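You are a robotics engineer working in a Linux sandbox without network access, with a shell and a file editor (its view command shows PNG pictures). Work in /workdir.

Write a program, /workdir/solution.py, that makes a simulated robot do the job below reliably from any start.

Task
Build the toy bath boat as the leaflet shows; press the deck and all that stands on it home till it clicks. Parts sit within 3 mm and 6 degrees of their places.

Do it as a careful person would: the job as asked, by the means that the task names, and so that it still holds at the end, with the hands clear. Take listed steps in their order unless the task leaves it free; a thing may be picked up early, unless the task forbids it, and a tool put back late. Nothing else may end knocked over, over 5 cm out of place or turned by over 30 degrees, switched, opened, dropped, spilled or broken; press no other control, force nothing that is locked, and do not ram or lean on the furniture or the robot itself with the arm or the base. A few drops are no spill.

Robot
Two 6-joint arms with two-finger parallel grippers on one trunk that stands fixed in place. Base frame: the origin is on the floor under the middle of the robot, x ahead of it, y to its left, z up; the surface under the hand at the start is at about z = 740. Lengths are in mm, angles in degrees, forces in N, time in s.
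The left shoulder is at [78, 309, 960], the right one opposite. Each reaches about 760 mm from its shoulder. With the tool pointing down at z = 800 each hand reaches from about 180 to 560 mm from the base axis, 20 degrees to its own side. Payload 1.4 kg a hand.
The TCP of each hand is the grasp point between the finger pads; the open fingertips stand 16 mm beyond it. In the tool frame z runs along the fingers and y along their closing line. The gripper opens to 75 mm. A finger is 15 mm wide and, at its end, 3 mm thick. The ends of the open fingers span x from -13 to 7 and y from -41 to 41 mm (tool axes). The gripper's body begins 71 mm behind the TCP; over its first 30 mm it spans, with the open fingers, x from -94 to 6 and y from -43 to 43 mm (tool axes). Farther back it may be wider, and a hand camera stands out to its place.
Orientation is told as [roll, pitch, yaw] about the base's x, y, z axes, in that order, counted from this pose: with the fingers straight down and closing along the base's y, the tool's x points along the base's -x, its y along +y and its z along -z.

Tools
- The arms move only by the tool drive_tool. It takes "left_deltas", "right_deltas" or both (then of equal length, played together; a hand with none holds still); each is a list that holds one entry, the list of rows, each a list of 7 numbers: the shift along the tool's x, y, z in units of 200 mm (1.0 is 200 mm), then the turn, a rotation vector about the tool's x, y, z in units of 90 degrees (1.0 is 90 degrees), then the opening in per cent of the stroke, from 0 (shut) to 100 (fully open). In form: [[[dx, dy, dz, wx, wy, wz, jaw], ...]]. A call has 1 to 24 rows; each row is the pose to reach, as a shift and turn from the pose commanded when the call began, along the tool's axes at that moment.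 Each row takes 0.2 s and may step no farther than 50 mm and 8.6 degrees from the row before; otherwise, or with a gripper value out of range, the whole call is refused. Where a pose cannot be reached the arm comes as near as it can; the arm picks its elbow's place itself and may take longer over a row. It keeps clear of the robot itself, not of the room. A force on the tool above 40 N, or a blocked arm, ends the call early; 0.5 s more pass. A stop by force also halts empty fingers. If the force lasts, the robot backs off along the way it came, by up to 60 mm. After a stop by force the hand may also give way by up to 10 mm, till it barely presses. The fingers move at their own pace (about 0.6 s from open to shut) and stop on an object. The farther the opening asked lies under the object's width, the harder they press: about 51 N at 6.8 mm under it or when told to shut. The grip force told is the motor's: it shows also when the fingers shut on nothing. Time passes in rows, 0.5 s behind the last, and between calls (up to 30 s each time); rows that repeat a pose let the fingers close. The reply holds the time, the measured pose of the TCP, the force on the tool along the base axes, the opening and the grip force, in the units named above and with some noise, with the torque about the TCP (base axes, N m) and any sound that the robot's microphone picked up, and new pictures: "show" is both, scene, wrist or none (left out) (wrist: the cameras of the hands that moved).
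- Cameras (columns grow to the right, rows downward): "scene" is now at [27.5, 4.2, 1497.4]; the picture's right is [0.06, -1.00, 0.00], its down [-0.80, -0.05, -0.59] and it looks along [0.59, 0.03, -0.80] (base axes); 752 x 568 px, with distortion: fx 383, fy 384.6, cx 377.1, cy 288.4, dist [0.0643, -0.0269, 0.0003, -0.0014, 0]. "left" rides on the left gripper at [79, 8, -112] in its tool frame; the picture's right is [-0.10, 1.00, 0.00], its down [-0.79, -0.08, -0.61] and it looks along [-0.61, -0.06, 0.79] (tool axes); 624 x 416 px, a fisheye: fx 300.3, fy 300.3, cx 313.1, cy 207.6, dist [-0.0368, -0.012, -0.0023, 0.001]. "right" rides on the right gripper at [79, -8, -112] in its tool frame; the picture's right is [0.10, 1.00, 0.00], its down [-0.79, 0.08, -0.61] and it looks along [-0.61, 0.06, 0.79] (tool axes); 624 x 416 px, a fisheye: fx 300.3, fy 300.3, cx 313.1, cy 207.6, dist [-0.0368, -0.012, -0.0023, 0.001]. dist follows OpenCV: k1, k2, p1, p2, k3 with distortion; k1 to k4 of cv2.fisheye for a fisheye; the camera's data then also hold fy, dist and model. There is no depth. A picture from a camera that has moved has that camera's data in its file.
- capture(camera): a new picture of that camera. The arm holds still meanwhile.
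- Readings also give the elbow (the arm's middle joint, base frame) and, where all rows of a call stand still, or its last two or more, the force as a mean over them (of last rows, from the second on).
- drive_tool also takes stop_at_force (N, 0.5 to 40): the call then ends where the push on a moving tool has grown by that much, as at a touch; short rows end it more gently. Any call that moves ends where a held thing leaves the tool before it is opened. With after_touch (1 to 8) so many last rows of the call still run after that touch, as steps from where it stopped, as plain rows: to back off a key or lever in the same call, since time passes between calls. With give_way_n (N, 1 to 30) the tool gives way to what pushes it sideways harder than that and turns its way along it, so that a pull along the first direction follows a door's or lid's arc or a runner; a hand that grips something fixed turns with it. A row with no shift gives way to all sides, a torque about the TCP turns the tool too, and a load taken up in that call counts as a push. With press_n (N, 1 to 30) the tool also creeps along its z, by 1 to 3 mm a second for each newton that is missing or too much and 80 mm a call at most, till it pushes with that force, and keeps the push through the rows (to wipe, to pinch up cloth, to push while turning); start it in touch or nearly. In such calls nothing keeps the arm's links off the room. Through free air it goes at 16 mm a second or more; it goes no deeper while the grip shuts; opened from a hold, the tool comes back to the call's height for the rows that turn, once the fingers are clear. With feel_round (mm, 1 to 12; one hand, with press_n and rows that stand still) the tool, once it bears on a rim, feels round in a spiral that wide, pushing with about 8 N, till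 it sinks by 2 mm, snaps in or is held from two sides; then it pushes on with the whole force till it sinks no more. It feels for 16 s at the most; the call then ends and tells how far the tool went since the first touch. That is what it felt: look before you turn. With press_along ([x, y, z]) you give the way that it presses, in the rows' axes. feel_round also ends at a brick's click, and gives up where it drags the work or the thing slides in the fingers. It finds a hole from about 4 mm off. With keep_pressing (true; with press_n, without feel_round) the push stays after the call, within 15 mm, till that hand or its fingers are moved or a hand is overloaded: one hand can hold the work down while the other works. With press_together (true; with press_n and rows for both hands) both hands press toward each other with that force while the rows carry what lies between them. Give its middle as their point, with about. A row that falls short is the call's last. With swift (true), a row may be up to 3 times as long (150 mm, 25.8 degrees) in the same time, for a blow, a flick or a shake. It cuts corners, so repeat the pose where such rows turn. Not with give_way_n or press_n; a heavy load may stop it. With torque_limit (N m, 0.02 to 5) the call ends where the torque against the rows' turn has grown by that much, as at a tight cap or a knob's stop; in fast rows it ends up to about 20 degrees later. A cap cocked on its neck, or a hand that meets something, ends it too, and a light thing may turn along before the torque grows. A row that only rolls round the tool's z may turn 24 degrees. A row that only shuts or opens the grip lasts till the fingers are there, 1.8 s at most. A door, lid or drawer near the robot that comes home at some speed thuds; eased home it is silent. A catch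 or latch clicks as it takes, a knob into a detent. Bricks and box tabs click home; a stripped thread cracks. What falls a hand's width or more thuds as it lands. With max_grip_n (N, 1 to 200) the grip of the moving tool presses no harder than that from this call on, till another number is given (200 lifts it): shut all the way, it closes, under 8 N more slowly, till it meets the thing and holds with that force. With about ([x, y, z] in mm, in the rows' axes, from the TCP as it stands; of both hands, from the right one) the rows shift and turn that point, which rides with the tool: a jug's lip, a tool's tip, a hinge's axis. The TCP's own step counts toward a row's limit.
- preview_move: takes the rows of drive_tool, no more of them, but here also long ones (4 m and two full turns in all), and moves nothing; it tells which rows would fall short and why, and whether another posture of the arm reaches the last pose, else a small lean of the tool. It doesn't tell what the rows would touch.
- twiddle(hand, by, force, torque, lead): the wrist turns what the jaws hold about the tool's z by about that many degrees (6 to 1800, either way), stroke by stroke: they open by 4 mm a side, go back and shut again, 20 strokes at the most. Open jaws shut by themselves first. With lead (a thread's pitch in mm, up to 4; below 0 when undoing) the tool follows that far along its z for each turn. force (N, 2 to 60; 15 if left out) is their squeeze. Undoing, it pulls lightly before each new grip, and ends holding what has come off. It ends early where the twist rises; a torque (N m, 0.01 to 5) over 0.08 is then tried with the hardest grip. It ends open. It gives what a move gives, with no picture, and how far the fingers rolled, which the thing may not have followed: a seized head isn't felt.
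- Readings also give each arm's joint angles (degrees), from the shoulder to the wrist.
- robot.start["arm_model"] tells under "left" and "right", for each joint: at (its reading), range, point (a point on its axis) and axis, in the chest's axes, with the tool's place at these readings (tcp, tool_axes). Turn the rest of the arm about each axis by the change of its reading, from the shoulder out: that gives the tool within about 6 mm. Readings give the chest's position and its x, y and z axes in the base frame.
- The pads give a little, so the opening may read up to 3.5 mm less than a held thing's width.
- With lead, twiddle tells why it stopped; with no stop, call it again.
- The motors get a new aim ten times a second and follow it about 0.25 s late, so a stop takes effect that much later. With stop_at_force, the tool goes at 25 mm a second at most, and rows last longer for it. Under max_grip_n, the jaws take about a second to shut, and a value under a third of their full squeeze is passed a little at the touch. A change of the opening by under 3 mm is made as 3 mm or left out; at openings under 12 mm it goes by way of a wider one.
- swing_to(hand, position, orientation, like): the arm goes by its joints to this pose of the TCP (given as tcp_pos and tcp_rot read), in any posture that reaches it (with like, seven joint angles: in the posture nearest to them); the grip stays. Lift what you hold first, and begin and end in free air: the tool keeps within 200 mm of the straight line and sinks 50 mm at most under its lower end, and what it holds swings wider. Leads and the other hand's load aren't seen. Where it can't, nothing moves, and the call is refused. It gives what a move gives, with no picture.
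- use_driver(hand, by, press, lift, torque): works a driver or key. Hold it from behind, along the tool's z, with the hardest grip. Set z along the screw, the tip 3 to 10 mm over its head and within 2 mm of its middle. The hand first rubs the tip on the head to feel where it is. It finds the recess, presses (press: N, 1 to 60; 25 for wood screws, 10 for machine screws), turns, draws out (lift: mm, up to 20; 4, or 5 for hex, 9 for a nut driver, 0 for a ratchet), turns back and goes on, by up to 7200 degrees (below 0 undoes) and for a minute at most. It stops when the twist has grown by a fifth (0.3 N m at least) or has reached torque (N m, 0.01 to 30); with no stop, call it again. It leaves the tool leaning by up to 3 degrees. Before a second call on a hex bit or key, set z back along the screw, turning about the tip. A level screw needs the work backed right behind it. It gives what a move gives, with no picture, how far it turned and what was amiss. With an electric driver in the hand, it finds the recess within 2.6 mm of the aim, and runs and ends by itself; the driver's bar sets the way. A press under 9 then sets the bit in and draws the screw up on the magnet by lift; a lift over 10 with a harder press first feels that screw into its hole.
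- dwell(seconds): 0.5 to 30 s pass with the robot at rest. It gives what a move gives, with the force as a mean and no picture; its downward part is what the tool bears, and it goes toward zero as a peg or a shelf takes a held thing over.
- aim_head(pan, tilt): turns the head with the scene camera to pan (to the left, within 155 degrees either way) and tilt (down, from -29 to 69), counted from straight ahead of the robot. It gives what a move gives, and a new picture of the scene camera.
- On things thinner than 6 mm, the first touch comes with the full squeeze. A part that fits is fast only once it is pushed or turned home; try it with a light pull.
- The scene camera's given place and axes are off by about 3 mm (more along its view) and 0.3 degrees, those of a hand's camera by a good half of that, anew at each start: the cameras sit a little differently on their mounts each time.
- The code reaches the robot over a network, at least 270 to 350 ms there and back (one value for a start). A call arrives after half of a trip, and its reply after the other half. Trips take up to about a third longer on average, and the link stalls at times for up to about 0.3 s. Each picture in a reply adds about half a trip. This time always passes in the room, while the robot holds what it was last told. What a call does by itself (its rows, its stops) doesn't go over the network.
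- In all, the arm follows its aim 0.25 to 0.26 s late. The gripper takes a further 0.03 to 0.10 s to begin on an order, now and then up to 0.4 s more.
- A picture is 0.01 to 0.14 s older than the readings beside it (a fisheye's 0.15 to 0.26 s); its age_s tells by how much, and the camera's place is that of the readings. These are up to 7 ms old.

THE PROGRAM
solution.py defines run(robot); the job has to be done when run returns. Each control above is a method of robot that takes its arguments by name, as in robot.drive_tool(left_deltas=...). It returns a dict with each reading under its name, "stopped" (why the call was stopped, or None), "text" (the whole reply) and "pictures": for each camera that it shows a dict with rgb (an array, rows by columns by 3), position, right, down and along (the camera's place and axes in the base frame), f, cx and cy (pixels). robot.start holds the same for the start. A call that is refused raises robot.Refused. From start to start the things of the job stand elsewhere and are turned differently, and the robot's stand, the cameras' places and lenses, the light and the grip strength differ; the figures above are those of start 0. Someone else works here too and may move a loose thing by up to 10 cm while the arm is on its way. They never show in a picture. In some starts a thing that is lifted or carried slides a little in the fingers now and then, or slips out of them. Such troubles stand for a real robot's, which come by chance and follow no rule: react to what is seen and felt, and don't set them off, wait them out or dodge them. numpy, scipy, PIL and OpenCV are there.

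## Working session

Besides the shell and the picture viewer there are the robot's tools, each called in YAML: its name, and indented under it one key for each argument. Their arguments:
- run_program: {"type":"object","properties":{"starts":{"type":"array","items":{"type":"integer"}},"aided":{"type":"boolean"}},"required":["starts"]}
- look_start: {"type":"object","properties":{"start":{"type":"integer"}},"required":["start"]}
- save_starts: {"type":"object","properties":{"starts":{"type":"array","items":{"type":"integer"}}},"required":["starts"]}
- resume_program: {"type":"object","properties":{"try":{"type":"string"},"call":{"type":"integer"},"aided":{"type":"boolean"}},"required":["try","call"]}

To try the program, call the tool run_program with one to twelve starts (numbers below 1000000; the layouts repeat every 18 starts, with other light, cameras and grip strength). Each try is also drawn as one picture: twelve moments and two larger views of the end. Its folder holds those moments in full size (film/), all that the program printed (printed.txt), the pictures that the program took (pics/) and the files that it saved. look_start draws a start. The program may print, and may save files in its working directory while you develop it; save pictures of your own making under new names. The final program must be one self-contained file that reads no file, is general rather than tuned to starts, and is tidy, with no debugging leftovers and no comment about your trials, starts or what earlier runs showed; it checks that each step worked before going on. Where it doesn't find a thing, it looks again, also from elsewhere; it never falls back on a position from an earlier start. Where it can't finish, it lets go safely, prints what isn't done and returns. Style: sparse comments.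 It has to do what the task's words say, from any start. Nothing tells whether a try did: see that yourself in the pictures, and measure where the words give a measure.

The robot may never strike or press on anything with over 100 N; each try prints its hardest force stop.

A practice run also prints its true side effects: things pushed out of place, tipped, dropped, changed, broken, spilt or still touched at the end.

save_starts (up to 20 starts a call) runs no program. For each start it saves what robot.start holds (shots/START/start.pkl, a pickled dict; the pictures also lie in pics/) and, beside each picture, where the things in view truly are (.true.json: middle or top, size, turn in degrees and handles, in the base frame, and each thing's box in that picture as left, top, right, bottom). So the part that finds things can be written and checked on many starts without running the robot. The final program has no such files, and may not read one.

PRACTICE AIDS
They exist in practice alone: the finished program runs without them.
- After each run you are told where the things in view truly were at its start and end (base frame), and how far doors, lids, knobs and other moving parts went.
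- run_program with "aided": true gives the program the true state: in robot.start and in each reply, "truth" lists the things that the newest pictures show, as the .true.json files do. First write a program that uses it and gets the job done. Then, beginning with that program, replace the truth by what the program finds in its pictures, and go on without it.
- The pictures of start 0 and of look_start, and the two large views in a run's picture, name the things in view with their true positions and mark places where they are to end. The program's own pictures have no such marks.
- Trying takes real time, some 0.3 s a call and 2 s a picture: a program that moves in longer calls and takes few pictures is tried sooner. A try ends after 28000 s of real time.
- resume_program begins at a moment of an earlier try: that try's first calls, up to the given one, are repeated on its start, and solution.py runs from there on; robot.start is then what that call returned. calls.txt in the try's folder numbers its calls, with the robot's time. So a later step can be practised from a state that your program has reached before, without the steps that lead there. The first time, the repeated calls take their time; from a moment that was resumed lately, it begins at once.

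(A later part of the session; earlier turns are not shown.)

```bash
cd /workdir && cat src/a_geometry.py src/b_shapes.py
```

```text
"""Builds the toy bath boat: finds the parts by fitting their shapes to the pictures and presses them home in the leaflet's order."""
import cv2
import numpy as np
from scipy import ndimage
from scipy.spatial import ConvexHull
from scipy.spatial.transform import Rotation

TABLE = 740.0
HANDS = ("left", "right")
UP = np.array([0.0, 0.0, 1.0])
TOOL_DOWN = np.diag([-1.0, 1.0, -1.0])


# ---------------------------------------------------------------- geometry

def rot(axis, degrees):
    c, s = np.cos(np.radians(degrees)), np.sin(np.radians(degrees))
    i, j = {"x": (1, 2), "y": (2, 0), "z": (0, 1)}[axis]
    R = np.eye(3)
    R[i, i], R[i, j], R[j, i], R[j, j] = c, -s, s, c
    return R


def pose(p=(0, 0, 0), R=None):
    T = np.eye(4)
    T[:3, 3] = p
    if R is not None:
        T[:3, :3] = R
    return T


def inv(T):
    return pose(-T[:3, :3].T @ T[:3, 3], T[:3, :3].T)


def apply(T, X):
    return np.asarray(X, float) @ T[:3, :3].T + T[:3, 3]


def unit(v):
    return v / (np.linalg.norm(v, axis=-1, keepdims=True) + 1e-12)


def turn(w):
    return Rotation.from_rotvec(w).as_matrix()


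def rotvec(R):
    return Rotation.from_matrix(R).as_rotvec()


def nudge(T, d):
    """Shifts T by d[:3] and turns it about its own origin by d[3:], both in the parent's axes."""
    return pose(T[:3, 3] + d[:3], turn(d[3:]) @ T[:3, :3])


def gap(A, B):
    """The nudge that takes B to A."""
    return np.r_[A[:3, 3] - B[:3, 3], rotvec(A[:3, :3] @ B[:3, :3].T)]


def shifted(T, d):
    return pose(T[:3, 3] + d, T[:3, :3])


def heading(v):
    return np.degrees(np.arctan2(v[1], v[0]))


def wrap(a, period=360.0):
    return (a + period / 2) % period - period / 2


def angle(a, b):
    return np.degrees(np.arccos(np.clip(unit(a) @ unit(b), -1, 1)))


def spread(*sigmas):
    """Covariance from three standard deviations in mm and three in degrees."""
    return np.diag(np.r_[sigmas[:3], np.radians(sigmas[3:])] ** 2)


class Lens:
    def __init__(self, picture):
        self.f = np.array([picture["f"], picture.get("fy", picture["f"])])
        self.c = np.array([picture["cx"], picture["cy"]])
        self.k = np.r_[picture.get("dist", []), np.zeros(5)][:5]
        self.fisheye = picture.get("model") == "fisheye"

    def _stretch(self, t2):
        k = self.k
        return 1 + t2 * (k[0] + t2 * (k[1] + t2 * (k[2] + t2 * k[3])))

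    def _distort(self, x, y):
        k, r2 = self.k, np.minimum(x * x + y * y, 2.6)
        g = 1 + r2 * (k[0] + r2 * (k[1] + r2 * k[4]))
        return np.stack([x * g + 2 * k[2] * x * y + k[3] * (r2 + 2 * x * x),
                         y * g + 2 * k[3] * x * y + k[2] * (r2 + 2 * y * y)], -1)

    def project(self, X):
        if self.fisheye:
            r = np.hypot(X[..., 0], X[..., 1]) + 1e-9
            t = np.arctan2(r, X[..., 2])
            xy = X[..., :2] * (t * self._stretch(np.minimum(t * t, 2.0)) / r)[..., None]
        else:
            z = np.maximum(X[..., 2], 1.0)
            xy = self._distort(X[..., 0] / z, X[..., 1] / z)
        return xy * self.f + self.c

    def rays(self, uv):
        xy = (np.asarray(uv, float) - self.c) / self.f
        if self.fisheye:
            r = np.hypot(xy[..., 0], xy[..., 1]) + 1e-9
            t = r
            for _ in range(6):
                t = r / self._stretch(np.minimum(t * t, 2.0))
            return np.concatenate([xy * (np.sin(t) / r)[..., None], np.cos(t)[..., None]], -1)
        n = xy
        for _ in range(8):
            n = n + xy - self._distort(n[..., 0], n[..., 1])
        return unit(np.concatenate([n, np.ones_like(n[..., :1])], -1))

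    def slope(self, X):
        """Pixels per mm along the camera's axes, N x 2 x 3."""
        return np.stack([self.project(X + e * 0.05) - self.project(X - e * 0.05) for e in np.eye(3)], -1) * 10


def camera_pose(picture):
    u, _, vt = np.linalg.svd(np.array([picture["right"], picture["down"], picture["along"]], float).T)
    return pose(picture["position"], u @ vt)


# ---------------------------------------------------------------- shapes

def prism(outline, z0, z1):
    return np.array([(x, y, z) for z in (z0, z1) for x, y in outline], float)


def box(x0, x1, y0, y1, z0, z1):
    return prism([(x0, y0), (x1, y0), (x1, y1), (x0, y1)], z0, z1)


def lathe(profile, x=0.0, y=0.0, sides=24):
    a = np.arange(sides) * 2 * np.pi / sides
    return np.concatenate([np.c_[x + r * np.cos(a), y + r * np.sin(a), np.full(sides, z)] for r, z in profile])


def peg(x, y, r, z0, z1, bevel):
    return lathe([(r, z0), (r, z1 - bevel), (r - bevel, z1)], x, y, 16)


def plug(x, a, b, z0, z1, bevel):
    return np.r_[box(x - a, x + a, -b, b, z0, z1 - bevel),
                 box(x - a + bevel, x + a - bevel, bevel - b, b - bevel, z1, z1)[:4]]


def soft_box(a, b, z0, z1, r, r_low=None):
    points = []
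    for z, sign, rz in ((z0, -1, r if r_low is None else r_low), (z1, 1, r)):
        for e in np.radians([0, 30, 60, 90]):
            for k, (sx, sy) in enumerate(((1, 1), (-1, 1), (-1, -1), (1, -1))):
                for t in np.radians(90 * k + np.array([0, 30, 60, 90])):
                    out = r - rz + rz * np.cos(e)
                    points.append((sx * (a - r) + out * np.cos(t), sy * (b - r) + out * np.sin(t),
                                   z + sign * rz * (np.sin(e) - 1)))
    return np.array(points)


def inset(outline, d):
    P = np.array(outline, float)
    n = unit(np.roll(P, -1, 0) - P) @ [[0, 1], [-1, 0]]
    m = np.roll(n, 1, 0)
    return P + d * (n + m) / (1 + (n * m).sum(1))[:, None]


def across(points):
    return points[:, [0, 2, 1]]


class Shape:
    """A union of convex solids, each with its paint, and points sampled along their edges."""

    def __init__(self, solids, step=1.5):
        self.solids = solids
        self.planes, self.balls, rows, first = [], [], [], 0
        for index, (points, _) in enumerate(solids):
            hull = ConvexHull(points)
            eq = hull.equations
            self.planes.append(eq[np.unique(eq.round(4), axis=0, return_index=True)[1]])
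            middle = (points.min(0) + points.max(0)) / 2
            self.balls.append(np.r_[middle, np.linalg.norm(points - middle, axis=1).max()])
            for f, (corners, neighbours) in enumerate(zip(hull.simplices, hull.neighbors)):
                for k, g in enumerate(neighbours):
                    i, j = np.delete(corners, k)
                    if g > f and eq[f, :3] @ eq[g, :3] < 0.9995:
                        n = max(1, int(round(np.linalg.norm(points[i] - points[j]) / step)))
                        rows += [(index, first + i, first + j, (m + 0.5) / n, *eq[f, :3], *eq[g, :3]) for m in range(n)]
            first += len(points)
        rows = np.array(rows)
        self.balls = np.array(self.balls)
        self.corners = np.concatenate([points for points, _ in solids])
        self.paints = np.array([PAINTS.index(paint) for _, paint in solids])
        self.owner, self.ends, self.along = rows[:, 0].astype(int), rows[:, 1:3].astype(int), rows[:, 3:4]
        a, b = self.corners[self.ends[:, 0]], self.corners[self.ends[:, 1]]
        self.points, self.tangents = a + (b - a) * self.along, unit(b - a)
        self.faces = rows[:, 4:].reshape(-1, 2, 3)
        self.sharp = (self.faces[:, 0] * self.faces[:, 1]).sum(1) < 0.4
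        self.low, self.high = self.corners.min(0), self.corners.max(0)
        self.middle = (self.low + self.high) / 2
        self.radius = np.linalg.norm(self.corners - self.middle, axis=1).max()

    def cast(self, origin, rays):
        """Depth, paint and surface normal where each ray first meets the shape."""
        depth, paint, normal = np.full(len(rays), np.inf), np.zeros(len(rays), int), np.zeros((len(rays), 3))
        to = self.balls[:, :3] - origin
        near = (to * to).sum(1) - np.maximum(rays @ to.T, 0) ** 2 < self.balls[:, 3] ** 2 + 0.1
        for index in np.flatnonzero(near.any(0)):
            which, planes = np.flatnonzero(near[:, index]), self.planes[index]
            rate = rays[which] @ planes[:, :3].T
            rate[rate == 0] = 1e-12
            t = -(planes[:, :3] @ origin + planes[:, 3]) / rate
            entries = np.where(rate < 0, t, -np.inf)
            face = entries.argmax(1)
            enter = entries[np.arange(len(which)), face]
            hit = (enter < np.where(rate > 0, t, np.inf).min(1)) & (enter > 0) & (enter < depth[which])
            which = which[hit]
            depth[which], paint[which], normal[which] = enter[hit], self.paints[index], planes[face[hit], :3]
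        return depth, paint, normal


# Colours as seen when the table is scaled to (1, 1, 1).
COLOURS = {
    "table": (0.9, 0.9, 0.9), "red": (1.15, 0.27, 0.25), "beige": (1.5, 1.15, 0.6), "white": (1.5, 1.48, 1.42),
    "black": (0.3, 0.3, 0.3), "green": (0.25, 0.8, 0.33), "blue": (0.3, 0.55, 1.05), "yellow": (1.5, 1.2, 0.2),
    "orange": (1.5, 0.75, 0.28), "steel": (0.9, 0.9, 0.9), "wood": (1.15, 0.8, 0.48), "finger": (0.42, 0.41, 0.4),
    "glass": (0.33, 0.38, 0.45),
}
PAINTS = list(COLOURS)
```

```bash
cd /workdir && cat src/c_vision.py src/d_arm.py
```

```text
# ---------------------------------------------------------------- fitting shapes to pictures

def _contrasts():
    """For each pair of paints, the mix of channels that steps by one between them and minds shading least."""
    colours = np.array(list(COLOURS.values()))
    table = np.zeros((len(colours), len(colours), 3))
    for i, a in enumerate(colours):
        for j, b in enumerate(colours):
            d = a - b if np.abs(a - b).max() > 0.05 else 0.3 * a
            w = np.linalg.solve(0.004 * np.eye(3) + 0.06 * (np.outer(a, a) + np.outer(b, b)), d)
            table[i, j] = w / (w @ d)
    return table


CONTRASTS = _contrasts()
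NEUTRAL = np.array([np.ptp(c) < 0.2 for c in COLOURS.values()])
STEEL, WHITE, BLACK, FINGER = (PAINTS.index(p) for p in ("steel", "white", "black", "finger"))


class Belief:
    """One Gaussian over all that is uncertain: the errors of arms and cameras and the poses of the parts."""

    def __init__(self):
        self.x, self.P = np.zeros(0), np.zeros((0, 0))

    def grow(self, cov):
        n, k = len(self.x), len(cov)
        self.x, self.P = np.pad(self.x, (0, k)), np.pad(self.P, (0, k))
        self.P[n:, n:] = cov
        return slice(n, n + k)

    def fade(self, slots, keep, cov):
        self.x[slots] *= keep
        self.P[slots] *= keep
        self.P[:, slots] *= keep
        self.P[slots, slots] += cov

    def links(self, frames):
        G = np.zeros((6 * len(frames), len(self.x)))
        for k, frame in enumerate(frames):
            G[6 * k:6 * k + 6, frame.slots] = frame.gain
        return G

    def adjust(self, outlines, scale, prior, rounds=2):
        """Moves the mean from the prior one so that the matched edges fit; returns the covariance that goes with it."""
        frames = list({id(f): f for o in outlines for f in o.body.frame.chain() + o.view.frame.chain() if f.belief}.values())
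        if not frames:
            return self.P
        G = self.links(frames)
        PG = self.P @ G.T
        for _ in range(rounds):
            H, g = equations(outlines, frames, scale)
            gain = PG @ np.linalg.inv(np.eye(len(g)) + H @ G @ PG)
            self.x = prior + gain @ (H @ G @ (self.x - prior) - g)
        P = self.P - gain @ H @ PG.T
        return (P + P.T) / 2

    def fit(self, pairs, others=(), reaches=(6, 3, 2), prior=None):
        """Fits the edges of (view, body) pairs from coarse to fine."""
        prior = self.x.copy() if prior is None else prior
        bodies = list({id(b): b for b in [body for _, body in pairs] + list(others)}.values())
        for reach in reaches:
            outlines = [Outline(view, body, bodies) for view, body in pairs]
            for scale in (0.7, 0.4):
                P = self.adjust([outline.match(reach) for outline in outlines], scale * reach, prior)
        return outlines, P

    def slide(self, shifts, prior):
        """Moves the mean so that each (outline, shift) shifts that far in its picture."""
        for outline, shift in shifts:
            outline.found = outline.view.project(outline.place()) + shift
            outline.weight = np.full(len(outline.points), min(3.0, 60.0 / len(outline.points)))
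        widest = max(np.linalg.norm(shift) for _, shift in shifts)
        for scale in (2 + widest, 2 + widest / 3, 3):
            self.adjust([outline for outline, _ in shifts], scale, prior)


class Frame:
    """A pose in its parent's axes: a base pose, nudged by its share of the belief."""

    def __init__(self, base, parent=None, belief=None, slots=None):
        self.base, self.parent, self.belief, self.slots, self.gain = base, parent, belief, slots, np.eye(6)
        self._known = None

    @property
    def T(self):
        if not self.belief:
            return self.base
        d = self.gain @ self.belief.x[self.slots]
        key = d.tobytes() + self.base.tobytes()
        if not self._known or self._known[0] != key:
            self._known = key, nudge(self.base, d)
        return self._known[1]

    def world(self):
        return self.T if self.parent is None else self.parent.world() @ self.T

    def chain(self):
        return [self] + (self.parent.chain() if self.parent else [])

    def reset(self, T, cov, parent=None):
        self.base, self.parent = T, parent
        self.belief.fade(self.slots, 0.0, cov)

    def loosen(self, cov):
        self.belief.fade(self.slots, 1.0, cov)

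    def cov(self):
        return self.gain @ self.belief.P[self.slots, self.slots] @ self.gain.T


class Body:
    def __init__(self, shape, frame):
        self.shape, self.frame = shape, frame


class View:
    def __init__(self, picture, frame, blockers=()):
        self.lens, self.frame, self.blockers = Lens(picture), frame, list(blockers)
        rgb = picture["rgb"].astype(np.float32)
        self.size = np.array(rgb.shape[1::-1])
        self.image = cv2.GaussianBlur(rgb / self._table_colour(rgb), (0, 0), 0.6)
        self._slopes = {}

    def _table_colour(self, rgb):
        uv = np.stack(np.meshgrid(np.arange(4, self.size[0], 8), np.arange(4, self.size[1], 8)), -1).reshape(-1, 2)
        X = self.on_level(uv, TABLE)
        good = (np.abs(X[:, 0] - 480) < 280) & (np.abs(X[:, 1]) < 520) & self.shows(uv)
        good &= np.isinf(self.cast(self.blockers, uv)[0])
        pixels = rgb[uv[:, 1], uv[:, 0]][good if good.sum() > 60 else slice(None)]
        grey = pixels[np.ptp(pixels, axis=1) < 0.22 * pixels.max(1)]
        return np.median(grey if len(grey) > 30 else pixels, axis=0) + np.float32(1e-3)

    def project(self, X):
        return self.lens.project(apply(inv(self.frame.world()), X))

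    def shows(self, uv, margin=3):
        inside = (uv > margin).all(-1) & (uv < self.size - 1 - margin).all(-1)
        return inside & (np.linalg.norm(uv - self.lens.c, axis=-1) < 300 - margin if self.lens.fisheye else True)

    def on_level(self, uv, z):
        T = self.frame.world()
        rays = self.lens.rays(uv) @ T[:3, :3].T
        return T[:3, 3] + rays * ((z - T[2, 3]) / np.minimum(rays[..., 2], -1e-3))[..., None]

    def cast(self, bodies, uv):
        rays, eye = self.lens.rays(uv), self.frame.world()
        depth, paint, normal = np.full(len(uv), np.inf), np.zeros(len(uv), int), np.tile(UP, (len(uv), 1))
        for body in bodies:
            world = body.frame.world()
            T = inv(world) @ eye
            d, p, n = body.shape.cast(T[:3, 3], rays @ T[:3, :3].T)
            nearer = d < depth
            depth[nearer], paint[nearer], normal[nearer] = d[nearer], p[nearer], n[nearer] @ world[:3, :3].T
        return depth, paint, normal

    def slopes(self, blur):
        if blur not in self._slopes:
            image = cv2.GaussianBlur(self.image, (0, 0), blur)
            gain = 2.5 * np.hypot(blur, 1.0) / 8
            self._slopes[blur] = np.concatenate([cv2.Sobel(image, -1, 1, 0), cv2.Sobel(image, -1, 0, 1)], -1) * gain
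        return self._slopes[blur]


class Outline:
    """The edges of a body that a view should show, and where the picture has them."""

    def __init__(self, view, body, others=(), spacing=3.0):
        self.view, self.body = view, body
        shape, lens = body.shape, view.lens
        T = inv(view.frame.world()) @ body.frame.world()
        sight = unit(shape.points - inv(T)[:3, 3])
        facing = (shape.faces * sight[:, None]).sum(2) < 0
        index = np.flatnonzero((facing[:, 0] != facing[:, 1]) | (facing.all(1) & shape.sharp))
        X = apply(T, shape.points[index])
        uv = lens.project(X)
        tangent = lens.project(X + 0.1 * shape.tangents[index] @ T[:3, :3].T) - uv
        normal = unit(tangent) @ [[0, 1], [-1, 0]]
        outward = lens.project(X + 0.1 * shape.faces[index].sum(1) @ T[:3, :3].T) - uv
        normal *= np.where((normal * outward).sum(1) < 0, -1, 1)[:, None]
        bodies = [body] + [b for b in view.blockers + list(others) if b is not body]
        keep = np.flatnonzero(view.shows(uv, 5) & (X[:, 2] > 0) & (np.linalg.norm(tangent, axis=1) > 0.02 * lens.f[0] / np.linalg.norm(X, axis=1)))
        far = np.linalg.norm(X[keep], axis=1)
        keep = keep[view.cast(bodies, uv[keep])[0] > far - 0.4]
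        cells = np.c_[np.floor(uv[keep] / spacing), np.round(normal[keep] * 1.2)]
        keep = keep[np.unique(cells, axis=0, return_index=True)[1]]
        index, X, uv, normal = index[keep], X[keep], uv[keep], normal[keep]
        steps = np.array([-2.2, -0.5, 0.5, 2.2]) if lens.fisheye else np.array([-0.9, -0.3, 0.3, 0.9])
        depth, paint, faces = view.cast(bodies, (uv[:, None] + normal[:, None] * steps[:, None]).reshape(-1, 2))
        depth, paint, faces = depth.reshape(-1, 4), paint.reshape(-1, 4), faces.reshape(-1, 4, 3)
        inner, outer = paint[:, 1], paint[:, 2]
        same = inner == outer
        rise = faces[:, 1, 2] - faces[:, 2, 2]
        good = (paint[:, 0] == inner) & (paint[:, 3] == outer) & (~same | (np.abs(rise) > 0.6))
        good &= (outer != FINGER) | (inner == FINGER) | (depth[:, 2] > np.linalg.norm(X, axis=1))
        good &= ~(np.isin(inner, (BLACK, FINGER)) & np.isin(outer, (BLACK, FINGER)))
        mix = CONTRASTS[inner, outer] * np.where(same, np.sign(rise), 1)[:, None]
        either = (inner == STEEL) & NEUTRAL[outer]
        trust = np.where(same | either, 0.4, 1.0)
        self.index, self.normal, self.mix = index[good], normal[good], mix[good]
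        self.either, self.trust, self.inner, self.outer = either[good], trust[good], inner[good], outer[good]
        self.points = shape.points[self.index]
        self.found, self.weight = uv[good], np.zeros(good.sum())

    def place(self):
        return apply(self.body.frame.world(), self.points)

    def errors(self):
        return ((self.view.project(self.place()) - self.found) * self.normal).sum(1)

    def match(self, reach):
        """Looks along each edge's normal for the step in colour that it should make."""
        if not len(self.points):
            return self
        uv = self.view.project(self.place())
        t = np.arange(-reach - 1.5, reach + 1.6, 0.5)
        side = self.normal @ [[0, 1], [-1, 0]]
        profile = 0
        for s in (-1.0, 0.0, 1.0):
            at = ((uv + s * side)[:, None] + self.normal[:, None] * t[:, None]).astype(np.float32)
            profile = profile + cv2.remap(self.view.image, at, None, cv2.INTER_LINEAR, borderMode=cv2.BORDER_REPLICATE)
        signal = (profile * self.mix[:, None]).sum(2) / 3
        step, t = signal[:, :-4] - signal[:, 4:], t[2:-2]
        step = np.where(self.either[:, None], np.abs(step), step)
        peaks = (step[:, 1:-1] >= step[:, :-2]) & (step[:, 1:-1] > step[:, 2:])
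        merit = np.where(peaks, np.minimum(step[:, 1:-1], 0.7) * np.exp(-0.7 * (t[1:-1] / reach) ** 2), -1)
        best, rows = merit.argmax(1) + 1, np.arange(len(uv))
        a, b, c = step[rows, best - 1], step[rows, best], step[rows, best + 1]
        offset = t[best] + 0.25 * np.clip((a - c) / np.minimum(a - 2 * b + c, -1e-9), -1, 1)
        self.found = uv + self.normal * offset[:, None]
        self.weight = self.trust * np.clip((b - 0.06) / 0.22, 0, 1) * (merit.max(1) > 0)
        return self

    def support(self, tolerance=1.0):
        """The share of the expected edges that the picture has."""
        if len(self.points) < 4:
            return 0.0
        return (self.weight * (np.abs(self.errors()) < tolerance)).sum() / self.trust.sum()

    def search(self, reach, blur=1.5):
        """The best shift of the whole outline in the picture, and how well it then fits."""
        if len(self.points) < 4:
            return np.zeros(2), 0.0
        stride = 2 if blur >= 1.5 else 1
        reach = int(np.ceil(reach / stride)) * stride
        slopes = cv2.copyMakeBorder(self.view.slopes(blur), reach, reach, reach, reach, cv2.BORDER_CONSTANT)
        uv = np.clip(np.round(self.view.project(self.place())).astype(int), 0, self.view.size - 1)
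        mixes = -(self.normal[:, :, None] * self.mix[:, None]).reshape(-1, 6).astype(np.float32)
        total = 0
        for (u, v), mix, either, trust in zip(uv, mixes, self.either, self.trust):
            step = slopes[v:v + 2 * reach + 1:stride, u:u + 2 * reach + 1:stride] @ mix
            total = total + trust * np.clip(np.abs(step) if either else step, -0.3, 0.6)
        v, u = np.unravel_index(total.argmax(), total.shape)
        return np.array([u, v]) * stride - reach, total.max() / self.trust.sum() / 0.6


def equations(outlines, frames, scale):
    """Normal equations of the edge errors for nudges of the frames."""
    H, g = np.zeros((6 * len(frames),) * 2), np.zeros(6 * len(frames))
    for outline in outlines:
        if not len(outline.points):
            continue
        X, eye = outline.place(), outline.view.frame.world()
        local = apply(inv(eye), X)
        error = ((outline.view.lens.project(local) - outline.found) * outline.normal).sum(1)
        pull = (outline.view.lens.slope(local) * outline.normal[:, :, None]).sum(1) @ eye[:3, :3].T
        carriers, viewers = outline.body.frame.chain(), outline.view.frame.chain()
        columns, J = [], []
        for k, frame in enumerate(frames):
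            sign = (frame in carriers) - (frame in viewers)
            if sign:
                R = frame.parent.world()[:3, :3] if frame.parent else np.eye(3)
                J.append(sign * np.c_[pull @ R, np.cross(X - frame.world()[:3, 3], pull) @ R])
                columns += range(6 * k, 6 * k + 6)
        if columns:
            J = np.hstack(J)
            weight = outline.weight / (1 + (error / scale) ** 2) ** 2 / (max(0.7, scale) ** 2 + len(X) / 300)
            H[np.ix_(columns, columns)] += J.T @ (J * weight[:, None])
            g[columns] += J.T @ (weight * error)
    return H, g


# ---------------------------------------------------------------- the arms

JOINT_LOW = np.array([-148.0, -88, 24, -88, 2, -118])
JOINT_HIGH = np.array([173.0, 118, 175, 88, 178, 118])
JOINT_ZERO = np.array([0.0, 0, 90, 0, 90, 0])
LINKS = np.array([[20, 0, 0], [0, 0, 264], [245, 0, 60], [74, 0, 0], [35, 0, 0], [131.3, 0, -44]])
FLANGE = np.array([[0.0, 0, 1], [0, 1, 0], [-1, 0, 0]])
LINK_KG = np.array([1.5, 1.0, 0.4, 0.4, 0.7])
ERROR_SIGMAS = np.r_[[1.5] * 5, 2.5, 0.01, 0.08, 0.1, 0.35, 0.35, 0.2, [0.2] * 6, [6.0] * 3, [0.4] * 2, [0.7] * 2]
ERROR_REST = spread(0.4, 0.4, 0.4, 0.1, 0.1, 0.12)


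class Arm:
    """Kinematics of one arm, and a linear model of how its true pose differs from the one it reads."""

    def __init__(self, name, belief):
        self.name, self.side, self.belief = name, 1 if name == "left" else -1, belief
        self.foot = np.array([60.0, 300.0 * self.side, 960.0])
        self.signs = np.array([-self.side, 1, 1, 1, self.side, -self.side])
        self.rest = belief.grow(ERROR_REST)
        slots = slice(self.rest.start, belief.grow(np.diag(ERROR_SIGMAS ** 2)).stop)
        self.hand = Frame(np.eye(4), None, belief, slots)
        self.mount = Frame(np.eye(4), self.hand, belief, belief.grow(spread(1.3, 1.3, 1.6, 0.2, 0.2, 0.2)))
        self.q = None

    def skeleton(self, q):
        """Axes and places of the joints, and the tool's pose."""
        R, p, axes, places = np.eye(3), self.foot, [], []
        for axis, sign, degrees, link in zip("zyyyzx", self.signs, q - JOINT_ZERO, LINKS):
            axes.append(sign * R[:, "xyz".index(axis)])
            places.append(p)
            R = R @ rot(axis, sign * degrees)
            p = p + R @ link
        return np.array(axes), np.array(places), pose(p, R @ FLANGE)

    def forward(self, q):
        return self.skeleton(q)[2]

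    def joints(self, T):
        """Joint angles for one or many tool poses; the elbow comes out straight where the pose is too far."""
        R = T[..., :3, :3]
        wrist = T[..., :3, 3] - 44 * R[..., 0] - 166.3 * R[..., 2] - self.foot
        pan = np.arctan2(wrist[..., 1], wrist[..., 0])
        c, s = np.cos(pan)[..., None], np.sin(pan)[..., None]
        out, side = c * R[..., 0, :] + s * R[..., 1, :], c * R[..., 1, :] - s * R[..., 0, :]
        pitch = np.arctan2(-R[..., 2, 2], out[..., 2])
        r = np.hypot(wrist[..., 0], wrist[..., 1]) - 20 - 74 * np.cos(pitch)
        z = wrist[..., 2] + 74 * np.sin(pitch)
        upper, lower = 264.0, np.hypot(245, 60)
        bend = np.arccos(np.clip((r * r + z * z - upper ** 2 - lower ** 2) / (2 * upper * lower), -1, 1))
        shoulder = np.arctan2(r, z) - np.arctan2(lower * np.sin(bend), upper + lower * np.cos(bend))
        elbow = bend + np.arctan2(60, 245) - np.pi / 2
        q = np.stack([pan, shoulder, elbow, pitch - shoulder - elbow, np.arcsin(np.clip(side[..., 2], -1, 1)),
                      np.arctan2(side[..., 0], side[..., 1])], -1)
        return wrap(np.degrees(q)) * self.signs + JOINT_ZERO

    def jacobian(self, q):
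        axes, places, T = self.skeleton(q)
        return np.radians(np.r_[np.cross(axes, T[:3, 3] - places).T, axes.T])

    def error_terms(self, q):
        axes, places, T = self.skeleton(q)
        J = self.jacobian(q)
        centres = np.array([places[1:3].mean(0), places[2:4].mean(0), places[4], places[5], apply(T, [-34, 0, -80])])
        sag = np.array([axes[j] @ np.cross(LINK_KG[max(j - 1, 0):] @ (centres[max(j - 1, 0):] - places[j]), -UP) for j in range(6)]) / 102
        lean = np.radians(np.r_[np.cross(np.eye(3), T[:3, 3] - self.foot).T, np.eye(3)])[:, :2]
        lengths = np.r_[unit(np.diff(places[1:4], axis=0)).T, np.zeros((3, 2))]
        return np.c_[np.eye(6), J, J * sag, J * np.radians(q - [0, 30, 100, 40, 90, 0]), np.eye(6)[:, :3], lean, lengths]

    def read(self, T):
        q = self.joints(T)
        if self.q is not None:
            keep = np.exp(-np.abs(q - self.q).max() / 60 - 0.002)
            self.belief.fade(self.rest, keep, (1 - keep ** 2) * ERROR_REST)
        self.q, self.hand.base, self.hand.gain = q, T, self.error_terms(q)

    def as_read(self, T):
        """What the readings show when the tool truly is at T."""
        reading = T
        for _ in range(2):
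            reading = nudge(T, -self.error_terms(self.joints(reading)) @ self.belief.x[self.hand.slots])
        return reading


def reading_pose(reply, hand):
    R = Rotation.from_euler("xyz", reply[hand + "_tcp_rot"], degrees=True).as_matrix()
    return pose(reply[hand + "_tcp_pos"], R @ TOOL_DOWN)
```

```bash
cd /workdir && cat dev/models.py dev/dims.json dev/lib.py dev/truth.py dev/draw.py dev/views.py dev/grip.py
```

```text
from lib import *
D=dict(hs=8,hsy=21,hx1=40,hx2=78,hy2=18,hw=29,hbow=102.5,hst=102.5,hh=40,wall=3,floor=3,nx=-10,nw=4,nz=28,cx=32,ca=21,cb=12,cw=2,ch=7,
 lip=7,dt=4,px=-15,pa=33,pb=13,ph=8,sx=-82,sr=6,sh=23,bx=42,by=15,br=3,bh=9,mx=75,mr=3.2,mh=12,lipin=3.3,
 cabh=29,cabr=3,c1=-29,c2=-5,cpr=4.7,cph=7,cwx=25,cwa=8,cwb=13,cwh=6,ptx=18,ptz=15,ptr=4,
 whh=26,whr=2,wpa=8,wpb=13,wz0=14,wz1=22,wwb=14,wwa=9,rh=11,rr=3,rpr=3,
 bolr=6.2,bolz=12,sz=30,mfz=15,msr=5,mtz=78,mtr=3.4,pz0=2,pz1=19,pz2=10,pl=33.5,psr=6.5,ringr=7,ringb=2,beb=10.5,
 ar=2.5,aR=26.7,ah=8,ao=45,ay=32,ad=18,ba=65,bb=25,bt=10,bp=40,bpr=3,bph=10)
def build(d):
    g=type('G',(),d); S={}
    half=[(-g.hst,-g.hsy),(-g.hst+g.hs,-g.hw),(g.hx1,-g.hw),(g.hx2,-g.hy2)]
    out=half+[(g.hbow,0)]+[(x,-y) for x,y in half[::-1]]
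    inn=inset(out,g.wall); H=[(prism(out,0,g.floor),'red')]
    for i in range(9):
        j=(i+1)%9
        if i in (1,6):
            a,b=(i,j) if i==1 else (j,i); yo,yi=out[a][1],inn[a][1]
            H+=[(prism([out[a],inn[a],(g.nx-g.nw,yi),(g.nx-g.nw,yo)],0,g.hh),'red'),(prism([out[b],inn[b],(g.nx+g.nw,yi),(g.nx+g.nw,yo)],0,g.hh),'red'),(box(g.nx-g.nw,g.nx+g.nw,yo,yi,0,g.nz),'red')]
        else: H.append((prism([out[i],out[j],inn[j],inn[i]],0,g.hh),'red'))
    for s in (-1,1):
        H+=[(box(g.cx+s*g.ca,g.cx+s*(g.ca+g.cw),-g.cb-g.cw,g.cb+g.cw,0,g.ch),'red'),(box(g.cx-g.ca,g.cx+g.ca,s*g.cb,s*(g.cb+g.cw),0,g.ch),'red')]
    S['hull']=H
    t=g.lip+g.dt
    S['deck']=[(p,'beige') for p in (prism(inset(out,g.lipin),0,g.lip),prism(out,g.lip,t),plug(g.px,g.pa,g.pb,t-1,t+g.ph,1),peg(g.sx,0,g.sr,t-1,t+g.sh,1),peg(g.bx,g.by,g.br,t-1,t+g.bh,.8),peg(g.bx,-g.by,g.br,t-1,t+g.bh,.8),peg(g.mx,0,g.mr,t-1,t+g.mh,.8))]
    S['cabin']=[(p,'white') for p in (soft_box(40,20,0,g.cabh,g.cabr,1),peg(g.c1,0,g.cpr,g.cabh-1,g.cabh+g.cph,1),peg(g.c2,0,g.cpr,g.cabh-1,g.cabh+g.cph,1),plug(g.cwx,g.cwa,g.cwb,g.cabh-1,g.cabh+g.cwh,1))]+[(across(lathe([(g.ptr,-20.1),(g.ptr,20.1)],k*g.ptx,g.ptz,16)),'glass') for k in (-1.5,-.5,.5,1.5)]
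    S['wheelhouse']=[(soft_box(13,18,0,g.whh,g.whr,1),'blue'),(plug(0,g.wpa,g.wpb,g.whh-1,32,1),'blue'),(box(0,13.1,-g.wwb,g.wwb,g.wz0,g.wz1),'glass'),(box(-g.wwa,g.wwa,-18.1,18.1,g.wz0,g.wz1),'glass')]
    S['roof']=[(soft_box(15,22,0,g.rh,g.rr,1),'red'),(peg(0,0,g.rpr,g.rh-1,19,.8),'red')]
    S['bollard']=[(lathe([(g.bolr,0),(g.bolr,13)]),'black'),(lathe([(7.5,g.bolz),(7.5,14.5),(5,15.7),(2,16)]),'black')]
    S['stack']=[(lathe([(9,0),(9,g.sz)]),'yellow'),(lathe([(9,g.sz),(9,40)]),'black')]
    S['mast']=[(lathe([(7,0),(7,g.mfz),(g.msr,g.mfz+3)]),'white'),(lathe([(g.msr,5),(g.msr,g.mtz)]),'white'),(peg(0,0,g.mtr,g.mtz-1,90,.8),'white')]
    S['pennant']=[(lathe([(g.psr,0),(g.psr,19),(g.psr-2,21)]),'blue'),(across(prism([(-5,g.pz0),(-5,g.pz1),(-g.pl,g.pz2)],-.8,.8)),'blue')]
    a=np.arange(13)*np.pi/6
    S['ring']=[(np.array([(r*np.cos(t),r*np.sin(t),z) for t in np.linspace(k,k+1,2)*np.pi/10 for r,z in ((g.ringr,1),(g.ringr+1,0),(16-g.ringb,0),(16,g.ringb),(16,9-g.ringb),(16-g.ringb,9),(g.ringr+1,9),(g.ringr,8))]),'orange') for k in range(20)]
    S['beacon']=[(lathe([(7.5,0)]+[(7.5*np.cos(e),g.beb+(18-g.beb)*np.sin(e)) for e in np.radians([0,20,40,60,80])]),'green')]
    S['ballast']=[(box(-20,20,-11,11,0,18),'steel')]
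    S['axle']=[(across(lathe([(g.ar,-33),(g.ar,33)],sides=12)),'steel')]
    for s in (-1,1):
        m=(g.ay+g.ao)/2
        S['axle']+=[(across(lathe([(g.ad,s*(m-1)),(g.ad,s*(m+1))])),'green')]+[(across(lathe([(g.ah,s*g.ay),(g.ah,s*g.ao)],sides=12)),'green')]+[(box(-g.aR,g.aR,s*g.ay,s*g.ao,-.9,.9)@rot('y',22.5+45*k).T,'green') for k in range(4)]
    S['board']=[(box(-g.ba,g.ba,-g.bb,g.bb,0,g.bt),'wood')]
    return S
NAMES={'red boat hull':'hull','beige boat deck':'deck','white cabin':'cabin','blue wheelhouse':'wheelhouse','red roof':'roof','black bollard':'bollard','yellow smokestack':'stack','white mast':'mast','blue pennant':'pennant','orange life ring':'ring','green beacon':'beacon','steel ballast block':'ballast','green paddle axle':'axle'}
{"hs": 7.868137500031202, "hsy": 19.827680999752953, "hx1": 43.21055091291952, "hx2": 78.5089025824307, "hy2": 18.90715909011752, "hw": 29, "hbow": 103.35490566082937, "hst": 102.33121265044475, "hh": 40, "wall": 2.852106180131684, "floor": 3, "nx": -14.058553143978973, "nw": 3.7609265247262984, "nz": 26.08581223403991, "cx": 28.241873255666878, "ca": 20.994887115057928, "cb": 11.850464470765958, "cw": 2.520193150762718, "ch": 9.566596023873942, "lip": 7.970190599711975, "dt": 4.417498094238645, "px": -17.126702420532453, "pa": 33.18622720826126, "pb": 14.166253426491506, "ph": 8.395941855776451, "sx": -79.50401624707898, "sr": 5.698937367252901, "sh": 21.254281789276366, "bx": 42.178293947368566, "by": 16.08383432406542, "br": 2.910071064018012, "bh": 6.974448888206346, "mx": 72.35276782097473, "mr": 2.905958117874744, "mh": 11.034802009382236, "lipin": 3.8533379320730003, "cabh": 27.85306982274878, "cabr": 2.5938315176832654, "c1": -28.19260975780959, "c2": -4.098837824043773, "cpr": 4.895174798958826, "cph": 8.27200547711218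, "cwx": 24.16781422747394, "cwa": 7.942908651510074, "cwb": 12.054777975097931, "cwh": 7.935890137099384, "ptx": 18.12399942487321, "ptz": 16.446426092472944, "ptr": 4.0409980020372975, "whh": 25.527599539854823, "whr": 2.3374805974433217, "wpa": 7.500127472464895, "wpb": 11.745120515176387, "wz0": 12.653980833499414, "wz1": 21.265688891384862, "wwb": 12.789489976741129, "wwa": 8.988325082807348, "rh": 10.3669834495827, "rr": 3.683715414697608, "rpr": 2.7956620839420143, "bolr": 6.286275238925436, "bolz": 11.960563449418185, "sz": 29.03187916191349, "mfz": 16.94238166334755, "msr": 4.667851363150097, "mtz": 80.20792275755751, "mtr": 3.1356128886008925, "pz0": 1.5472410117400135, "pz1": 19.552257699413886, "pz2": 10.83746174616443, "pl": 34.2582300875582, "psr": 6.030538058621638, "ringr": 6.620027464467434, "ringb": 2.1516007346443846, "beb": 10.544126258761759, "ar": 2.5, "aR": 26.891401055278294, "ah": 8.703231284696745, "ao": 44.77881457271907, "ay": 30.987584606157537, "ad": 21.961153113014536, "ba": 65.0, "bb": 25.0, "bt": 10.0, "bp": 40.0, "bpr": 3.0, "bph": 10.0}import glob,pickle,os
for _f in sorted(glob.glob('/workdir/src/[a-z]_*.py')):
    exec(compile(open(_f).read(),_f,'exec'))
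np.set_printoptions(precision=2,suppress=True,linewidth=170)
from models import *
from views import shots
def rpyR(rpy): return Rotation.from_euler('xyz',rpy,degrees=True).as_matrix()@TOOL_DOWN
def tcp(r,h): return pose(r[h+'_tcp_pos'],rpyR(r[h+'_tcp_rot']))
def truth_poses(t,shape):
    """candidate poses"""
    n=NAMES[t['name']]; c=np.array(t['centre'])
    if t['tilt']==0: Rs=[rot('z',t['yaw'])]
    else: Rs=[rot('z',t['yaw']+180)@rot('y',-90)] if n!='pennant' else [rot('z',t['yaw'])@M for M in (rot('x',90)@rot('z',10),rot('x',-90)@rot('z',-10))]
    out=[]
    for R in Rs:
        p=c-R@shape.middle
        if n!='mast': p[2]=TABLE-(shape.corners@R.T)[:,2].min()
        out.append(pose(p,R))
    return out
def crude_gripper(w):
    S=[(box(-94,6,-50,50,-130,-68),'finger')]
    for s in (-1,1):
        S.append((np.r_[box(-8,5,s*w/2-s,s*(w/2+6),17,17)[:4],box(-85,12,s*w/2-s,s*(w/2+26),-71,-71)[:4]],'finger'))
    return Shape(S,10)
def localize(v,hand,bodies,reach=30):
    ol=[o for o in (Outline(v,b,bodies) for b in bodies) if len(o.points)>=8]
    use=[]
    for o in ol:
        sh,sc=o.search(reach,2.0)
        if sc>0.45:
            o.found=v.project(o.place())+sh; o.weight=np.full(len(o.points),min(1,20/len(o.points))); use.append(o)
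    for sc in (20,10,5): adjust(use,[hand],sc)
    return fit([(v,o.body) for o in ol],[hand],bodies,(6,4,2))
from lib import *
from views import sheet
def overlay(view,rgb,outlines,box=None,sc=3,pad=14,size=None,extra=()):
    uvs=[view.project(o.place()) for o in outlines]
    if box is None:
        a=np.concatenate(uvs+[np.zeros((0,2))]); 
        if not len(a): a=np.array([[250,100],[380,220]])
        lo,hi=a.min(0)-pad,a.max(0)+pad
    else: lo,hi=np.array(box[:2],float),np.array(box[2:],float)
    if size is not None:
        size=np.array([size,size] if np.isscalar(size) else size); sc=(size/(hi-lo)).min(); m=(lo+hi)/2; lo,hi=m-size/sc/2,m+size/sc/2
    s=-1 if view.lens.fisheye else 1; o0=hi if s<0 else lo
    A=np.array([[s/sc,0,o0[0]],[0,s/sc,o0[1]]])
    im=cv2.warpAffine(rgb,A,tuple(np.round((hi-lo)*sc).astype(int)),flags=cv2.INTER_CUBIC|cv2.WARP_INVERSE_MAP)
    for o,uv in zip(outlines,uvs):
        e=o.errors()
        for p,w,er,tr in zip((uv-o0)*sc*s,o.weight,e,o.trust):
            col=(0,255,0) if w>0.3*tr and abs(er)<0.8 else (255,255,0) if w>0.3*tr else (255,0,255)
            cv2.circle(im,tuple(np.round(p*16).astype(int)),16,col,-1,cv2.LINE_AA,4)
    for X in extra:
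        cv2.drawMarker(im,tuple(np.round((view.project(np.array(X,float))-o0)*sc*s).astype(int)),(0,255,255),cv2.MARKER_CROSS,10,1)
    return im
from kin import *
from PIL import Image, ImageDraw
def shots(run):
    out=[]
    for i,(tag,r,cmd) in enumerate(pickle.load(open(f'/workdir/runs/{run}/log.pkl','rb'))):
        for c,p in r.get('pictures',{}).items():
            out.append(dict(i=i,tag=tag,cam=c,pic=p,r=r,run=run))
    return out
def sheet(items,cols,out='/tmp/a.png'):
    w=max(i.shape[1] for i,_ in items); h=max(i.shape[0] for i,_ in items)
    M=Image.new('RGB',(w*min(cols,len(items)),h*((len(items)+cols-1)//cols)))
    for k,(im,t) in enumerate(items):
        im=Image.fromarray(np.ascontiguousarray(im)); ImageDraw.Draw(im).text((2,2),t,fill=(255,255,0)); M.paste(im,(w*(k%cols),h*(k//cols)))
    M.save(out)
def crop(rgb,uv,half,sc):
    hx,hy=(half,half) if np.isscalar(half) else half
    A=np.array([[-1/sc,0,uv[0]+hx],[0,-1/sc,uv[1]+hy]])
    return cv2.warpAffine(rgb,A,(int(2*hx*sc),int(2*hy*sc)),flags=cv2.INTER_CUBIC|cv2.WARP_INVERSE_MAP)
def find(s,name,col=None):
    c=Cam(s['pic']); best=None
    for t in s['r'].get('truth',[]):
        if t['name']==name:
            uv=c.proj(t['centre']); d=np.linalg.norm(uv-[312,120])
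            if best is None or d<best[0]: best=(d,uv,t)
    return best
from truth import *; from draw import *
import json,sys
GD=dict(z0=16,a0=-7,b0=6,t0=3,z1=-12,a1=-30,b1=7,t1=9,u1=4,z2=-58,a2=-80,b2=9,t2=30,u2=12,z3=-71,i0=0,i1=0,i2=0,i3=0,j2=0)
def gbuild(d,w):
    g=type('G',(),d); S=[]
    for s in (-1,1):
        def sec(z,a,b,t,u,i,j): return np.array([(a,s*(w/2+j),z),(b,s*(w/2+i),z),(b,s*(w/2+t),z),(a,s*(w/2+u),z)])
        A=sec(g.z0,g.a0,g.b0,g.t0,g.t0,g.i0,g.i0);B=sec(g.z1,g.a1,g.b1,g.t1,g.u1,g.i1,g.i1);C=sec(g.z2,g.a2,g.b2,g.t2,g.u2,g.i2,g.j2);E=sec(g.z3,g.a2,g.b2,g.t2,g.u2,g.i3,g.j2)
        S+=[(np.r_[A,B],'finger'),(np.r_[B,C,E],'finger')]
    return S
BODY=Shape([(box(-94,6,-46,46,-130,-68),'finger')],10)
if __name__=='__main__':
  d=dict(GD)
  if os.path.exists('grip.json'): d.update(json.load(open('grip.json')))
  S=[s for s in shots('005_start1') if s['tag'] in('own','other')]
  it=[]
  for k in (0,2,4,1,7,9):
    s=S[k]; r=s['r']
    hand=Frame(tcp(r,'left')); 
    v=View(s['pic'],Frame(camera_pose(s['pic'])))
    b=Body(Shape(gbuild(d,r['left_grip_width'])),hand)
    o=Outline(v,b).match(3)
    X=b.shape.points; uv=v.project(apply(hand.T,X))
    box_=(120,130,520,330) if s['tag']=='own' else (190,100,390,270)
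    im=overlay(v,(255*(s['pic']['rgb']/255)**.7).astype(np.uint8),[o],box=box_,size=(620,400)); it.append((im,str(k)+' '+str(r['left_grip_width'])))
  sheet(it,3)
```

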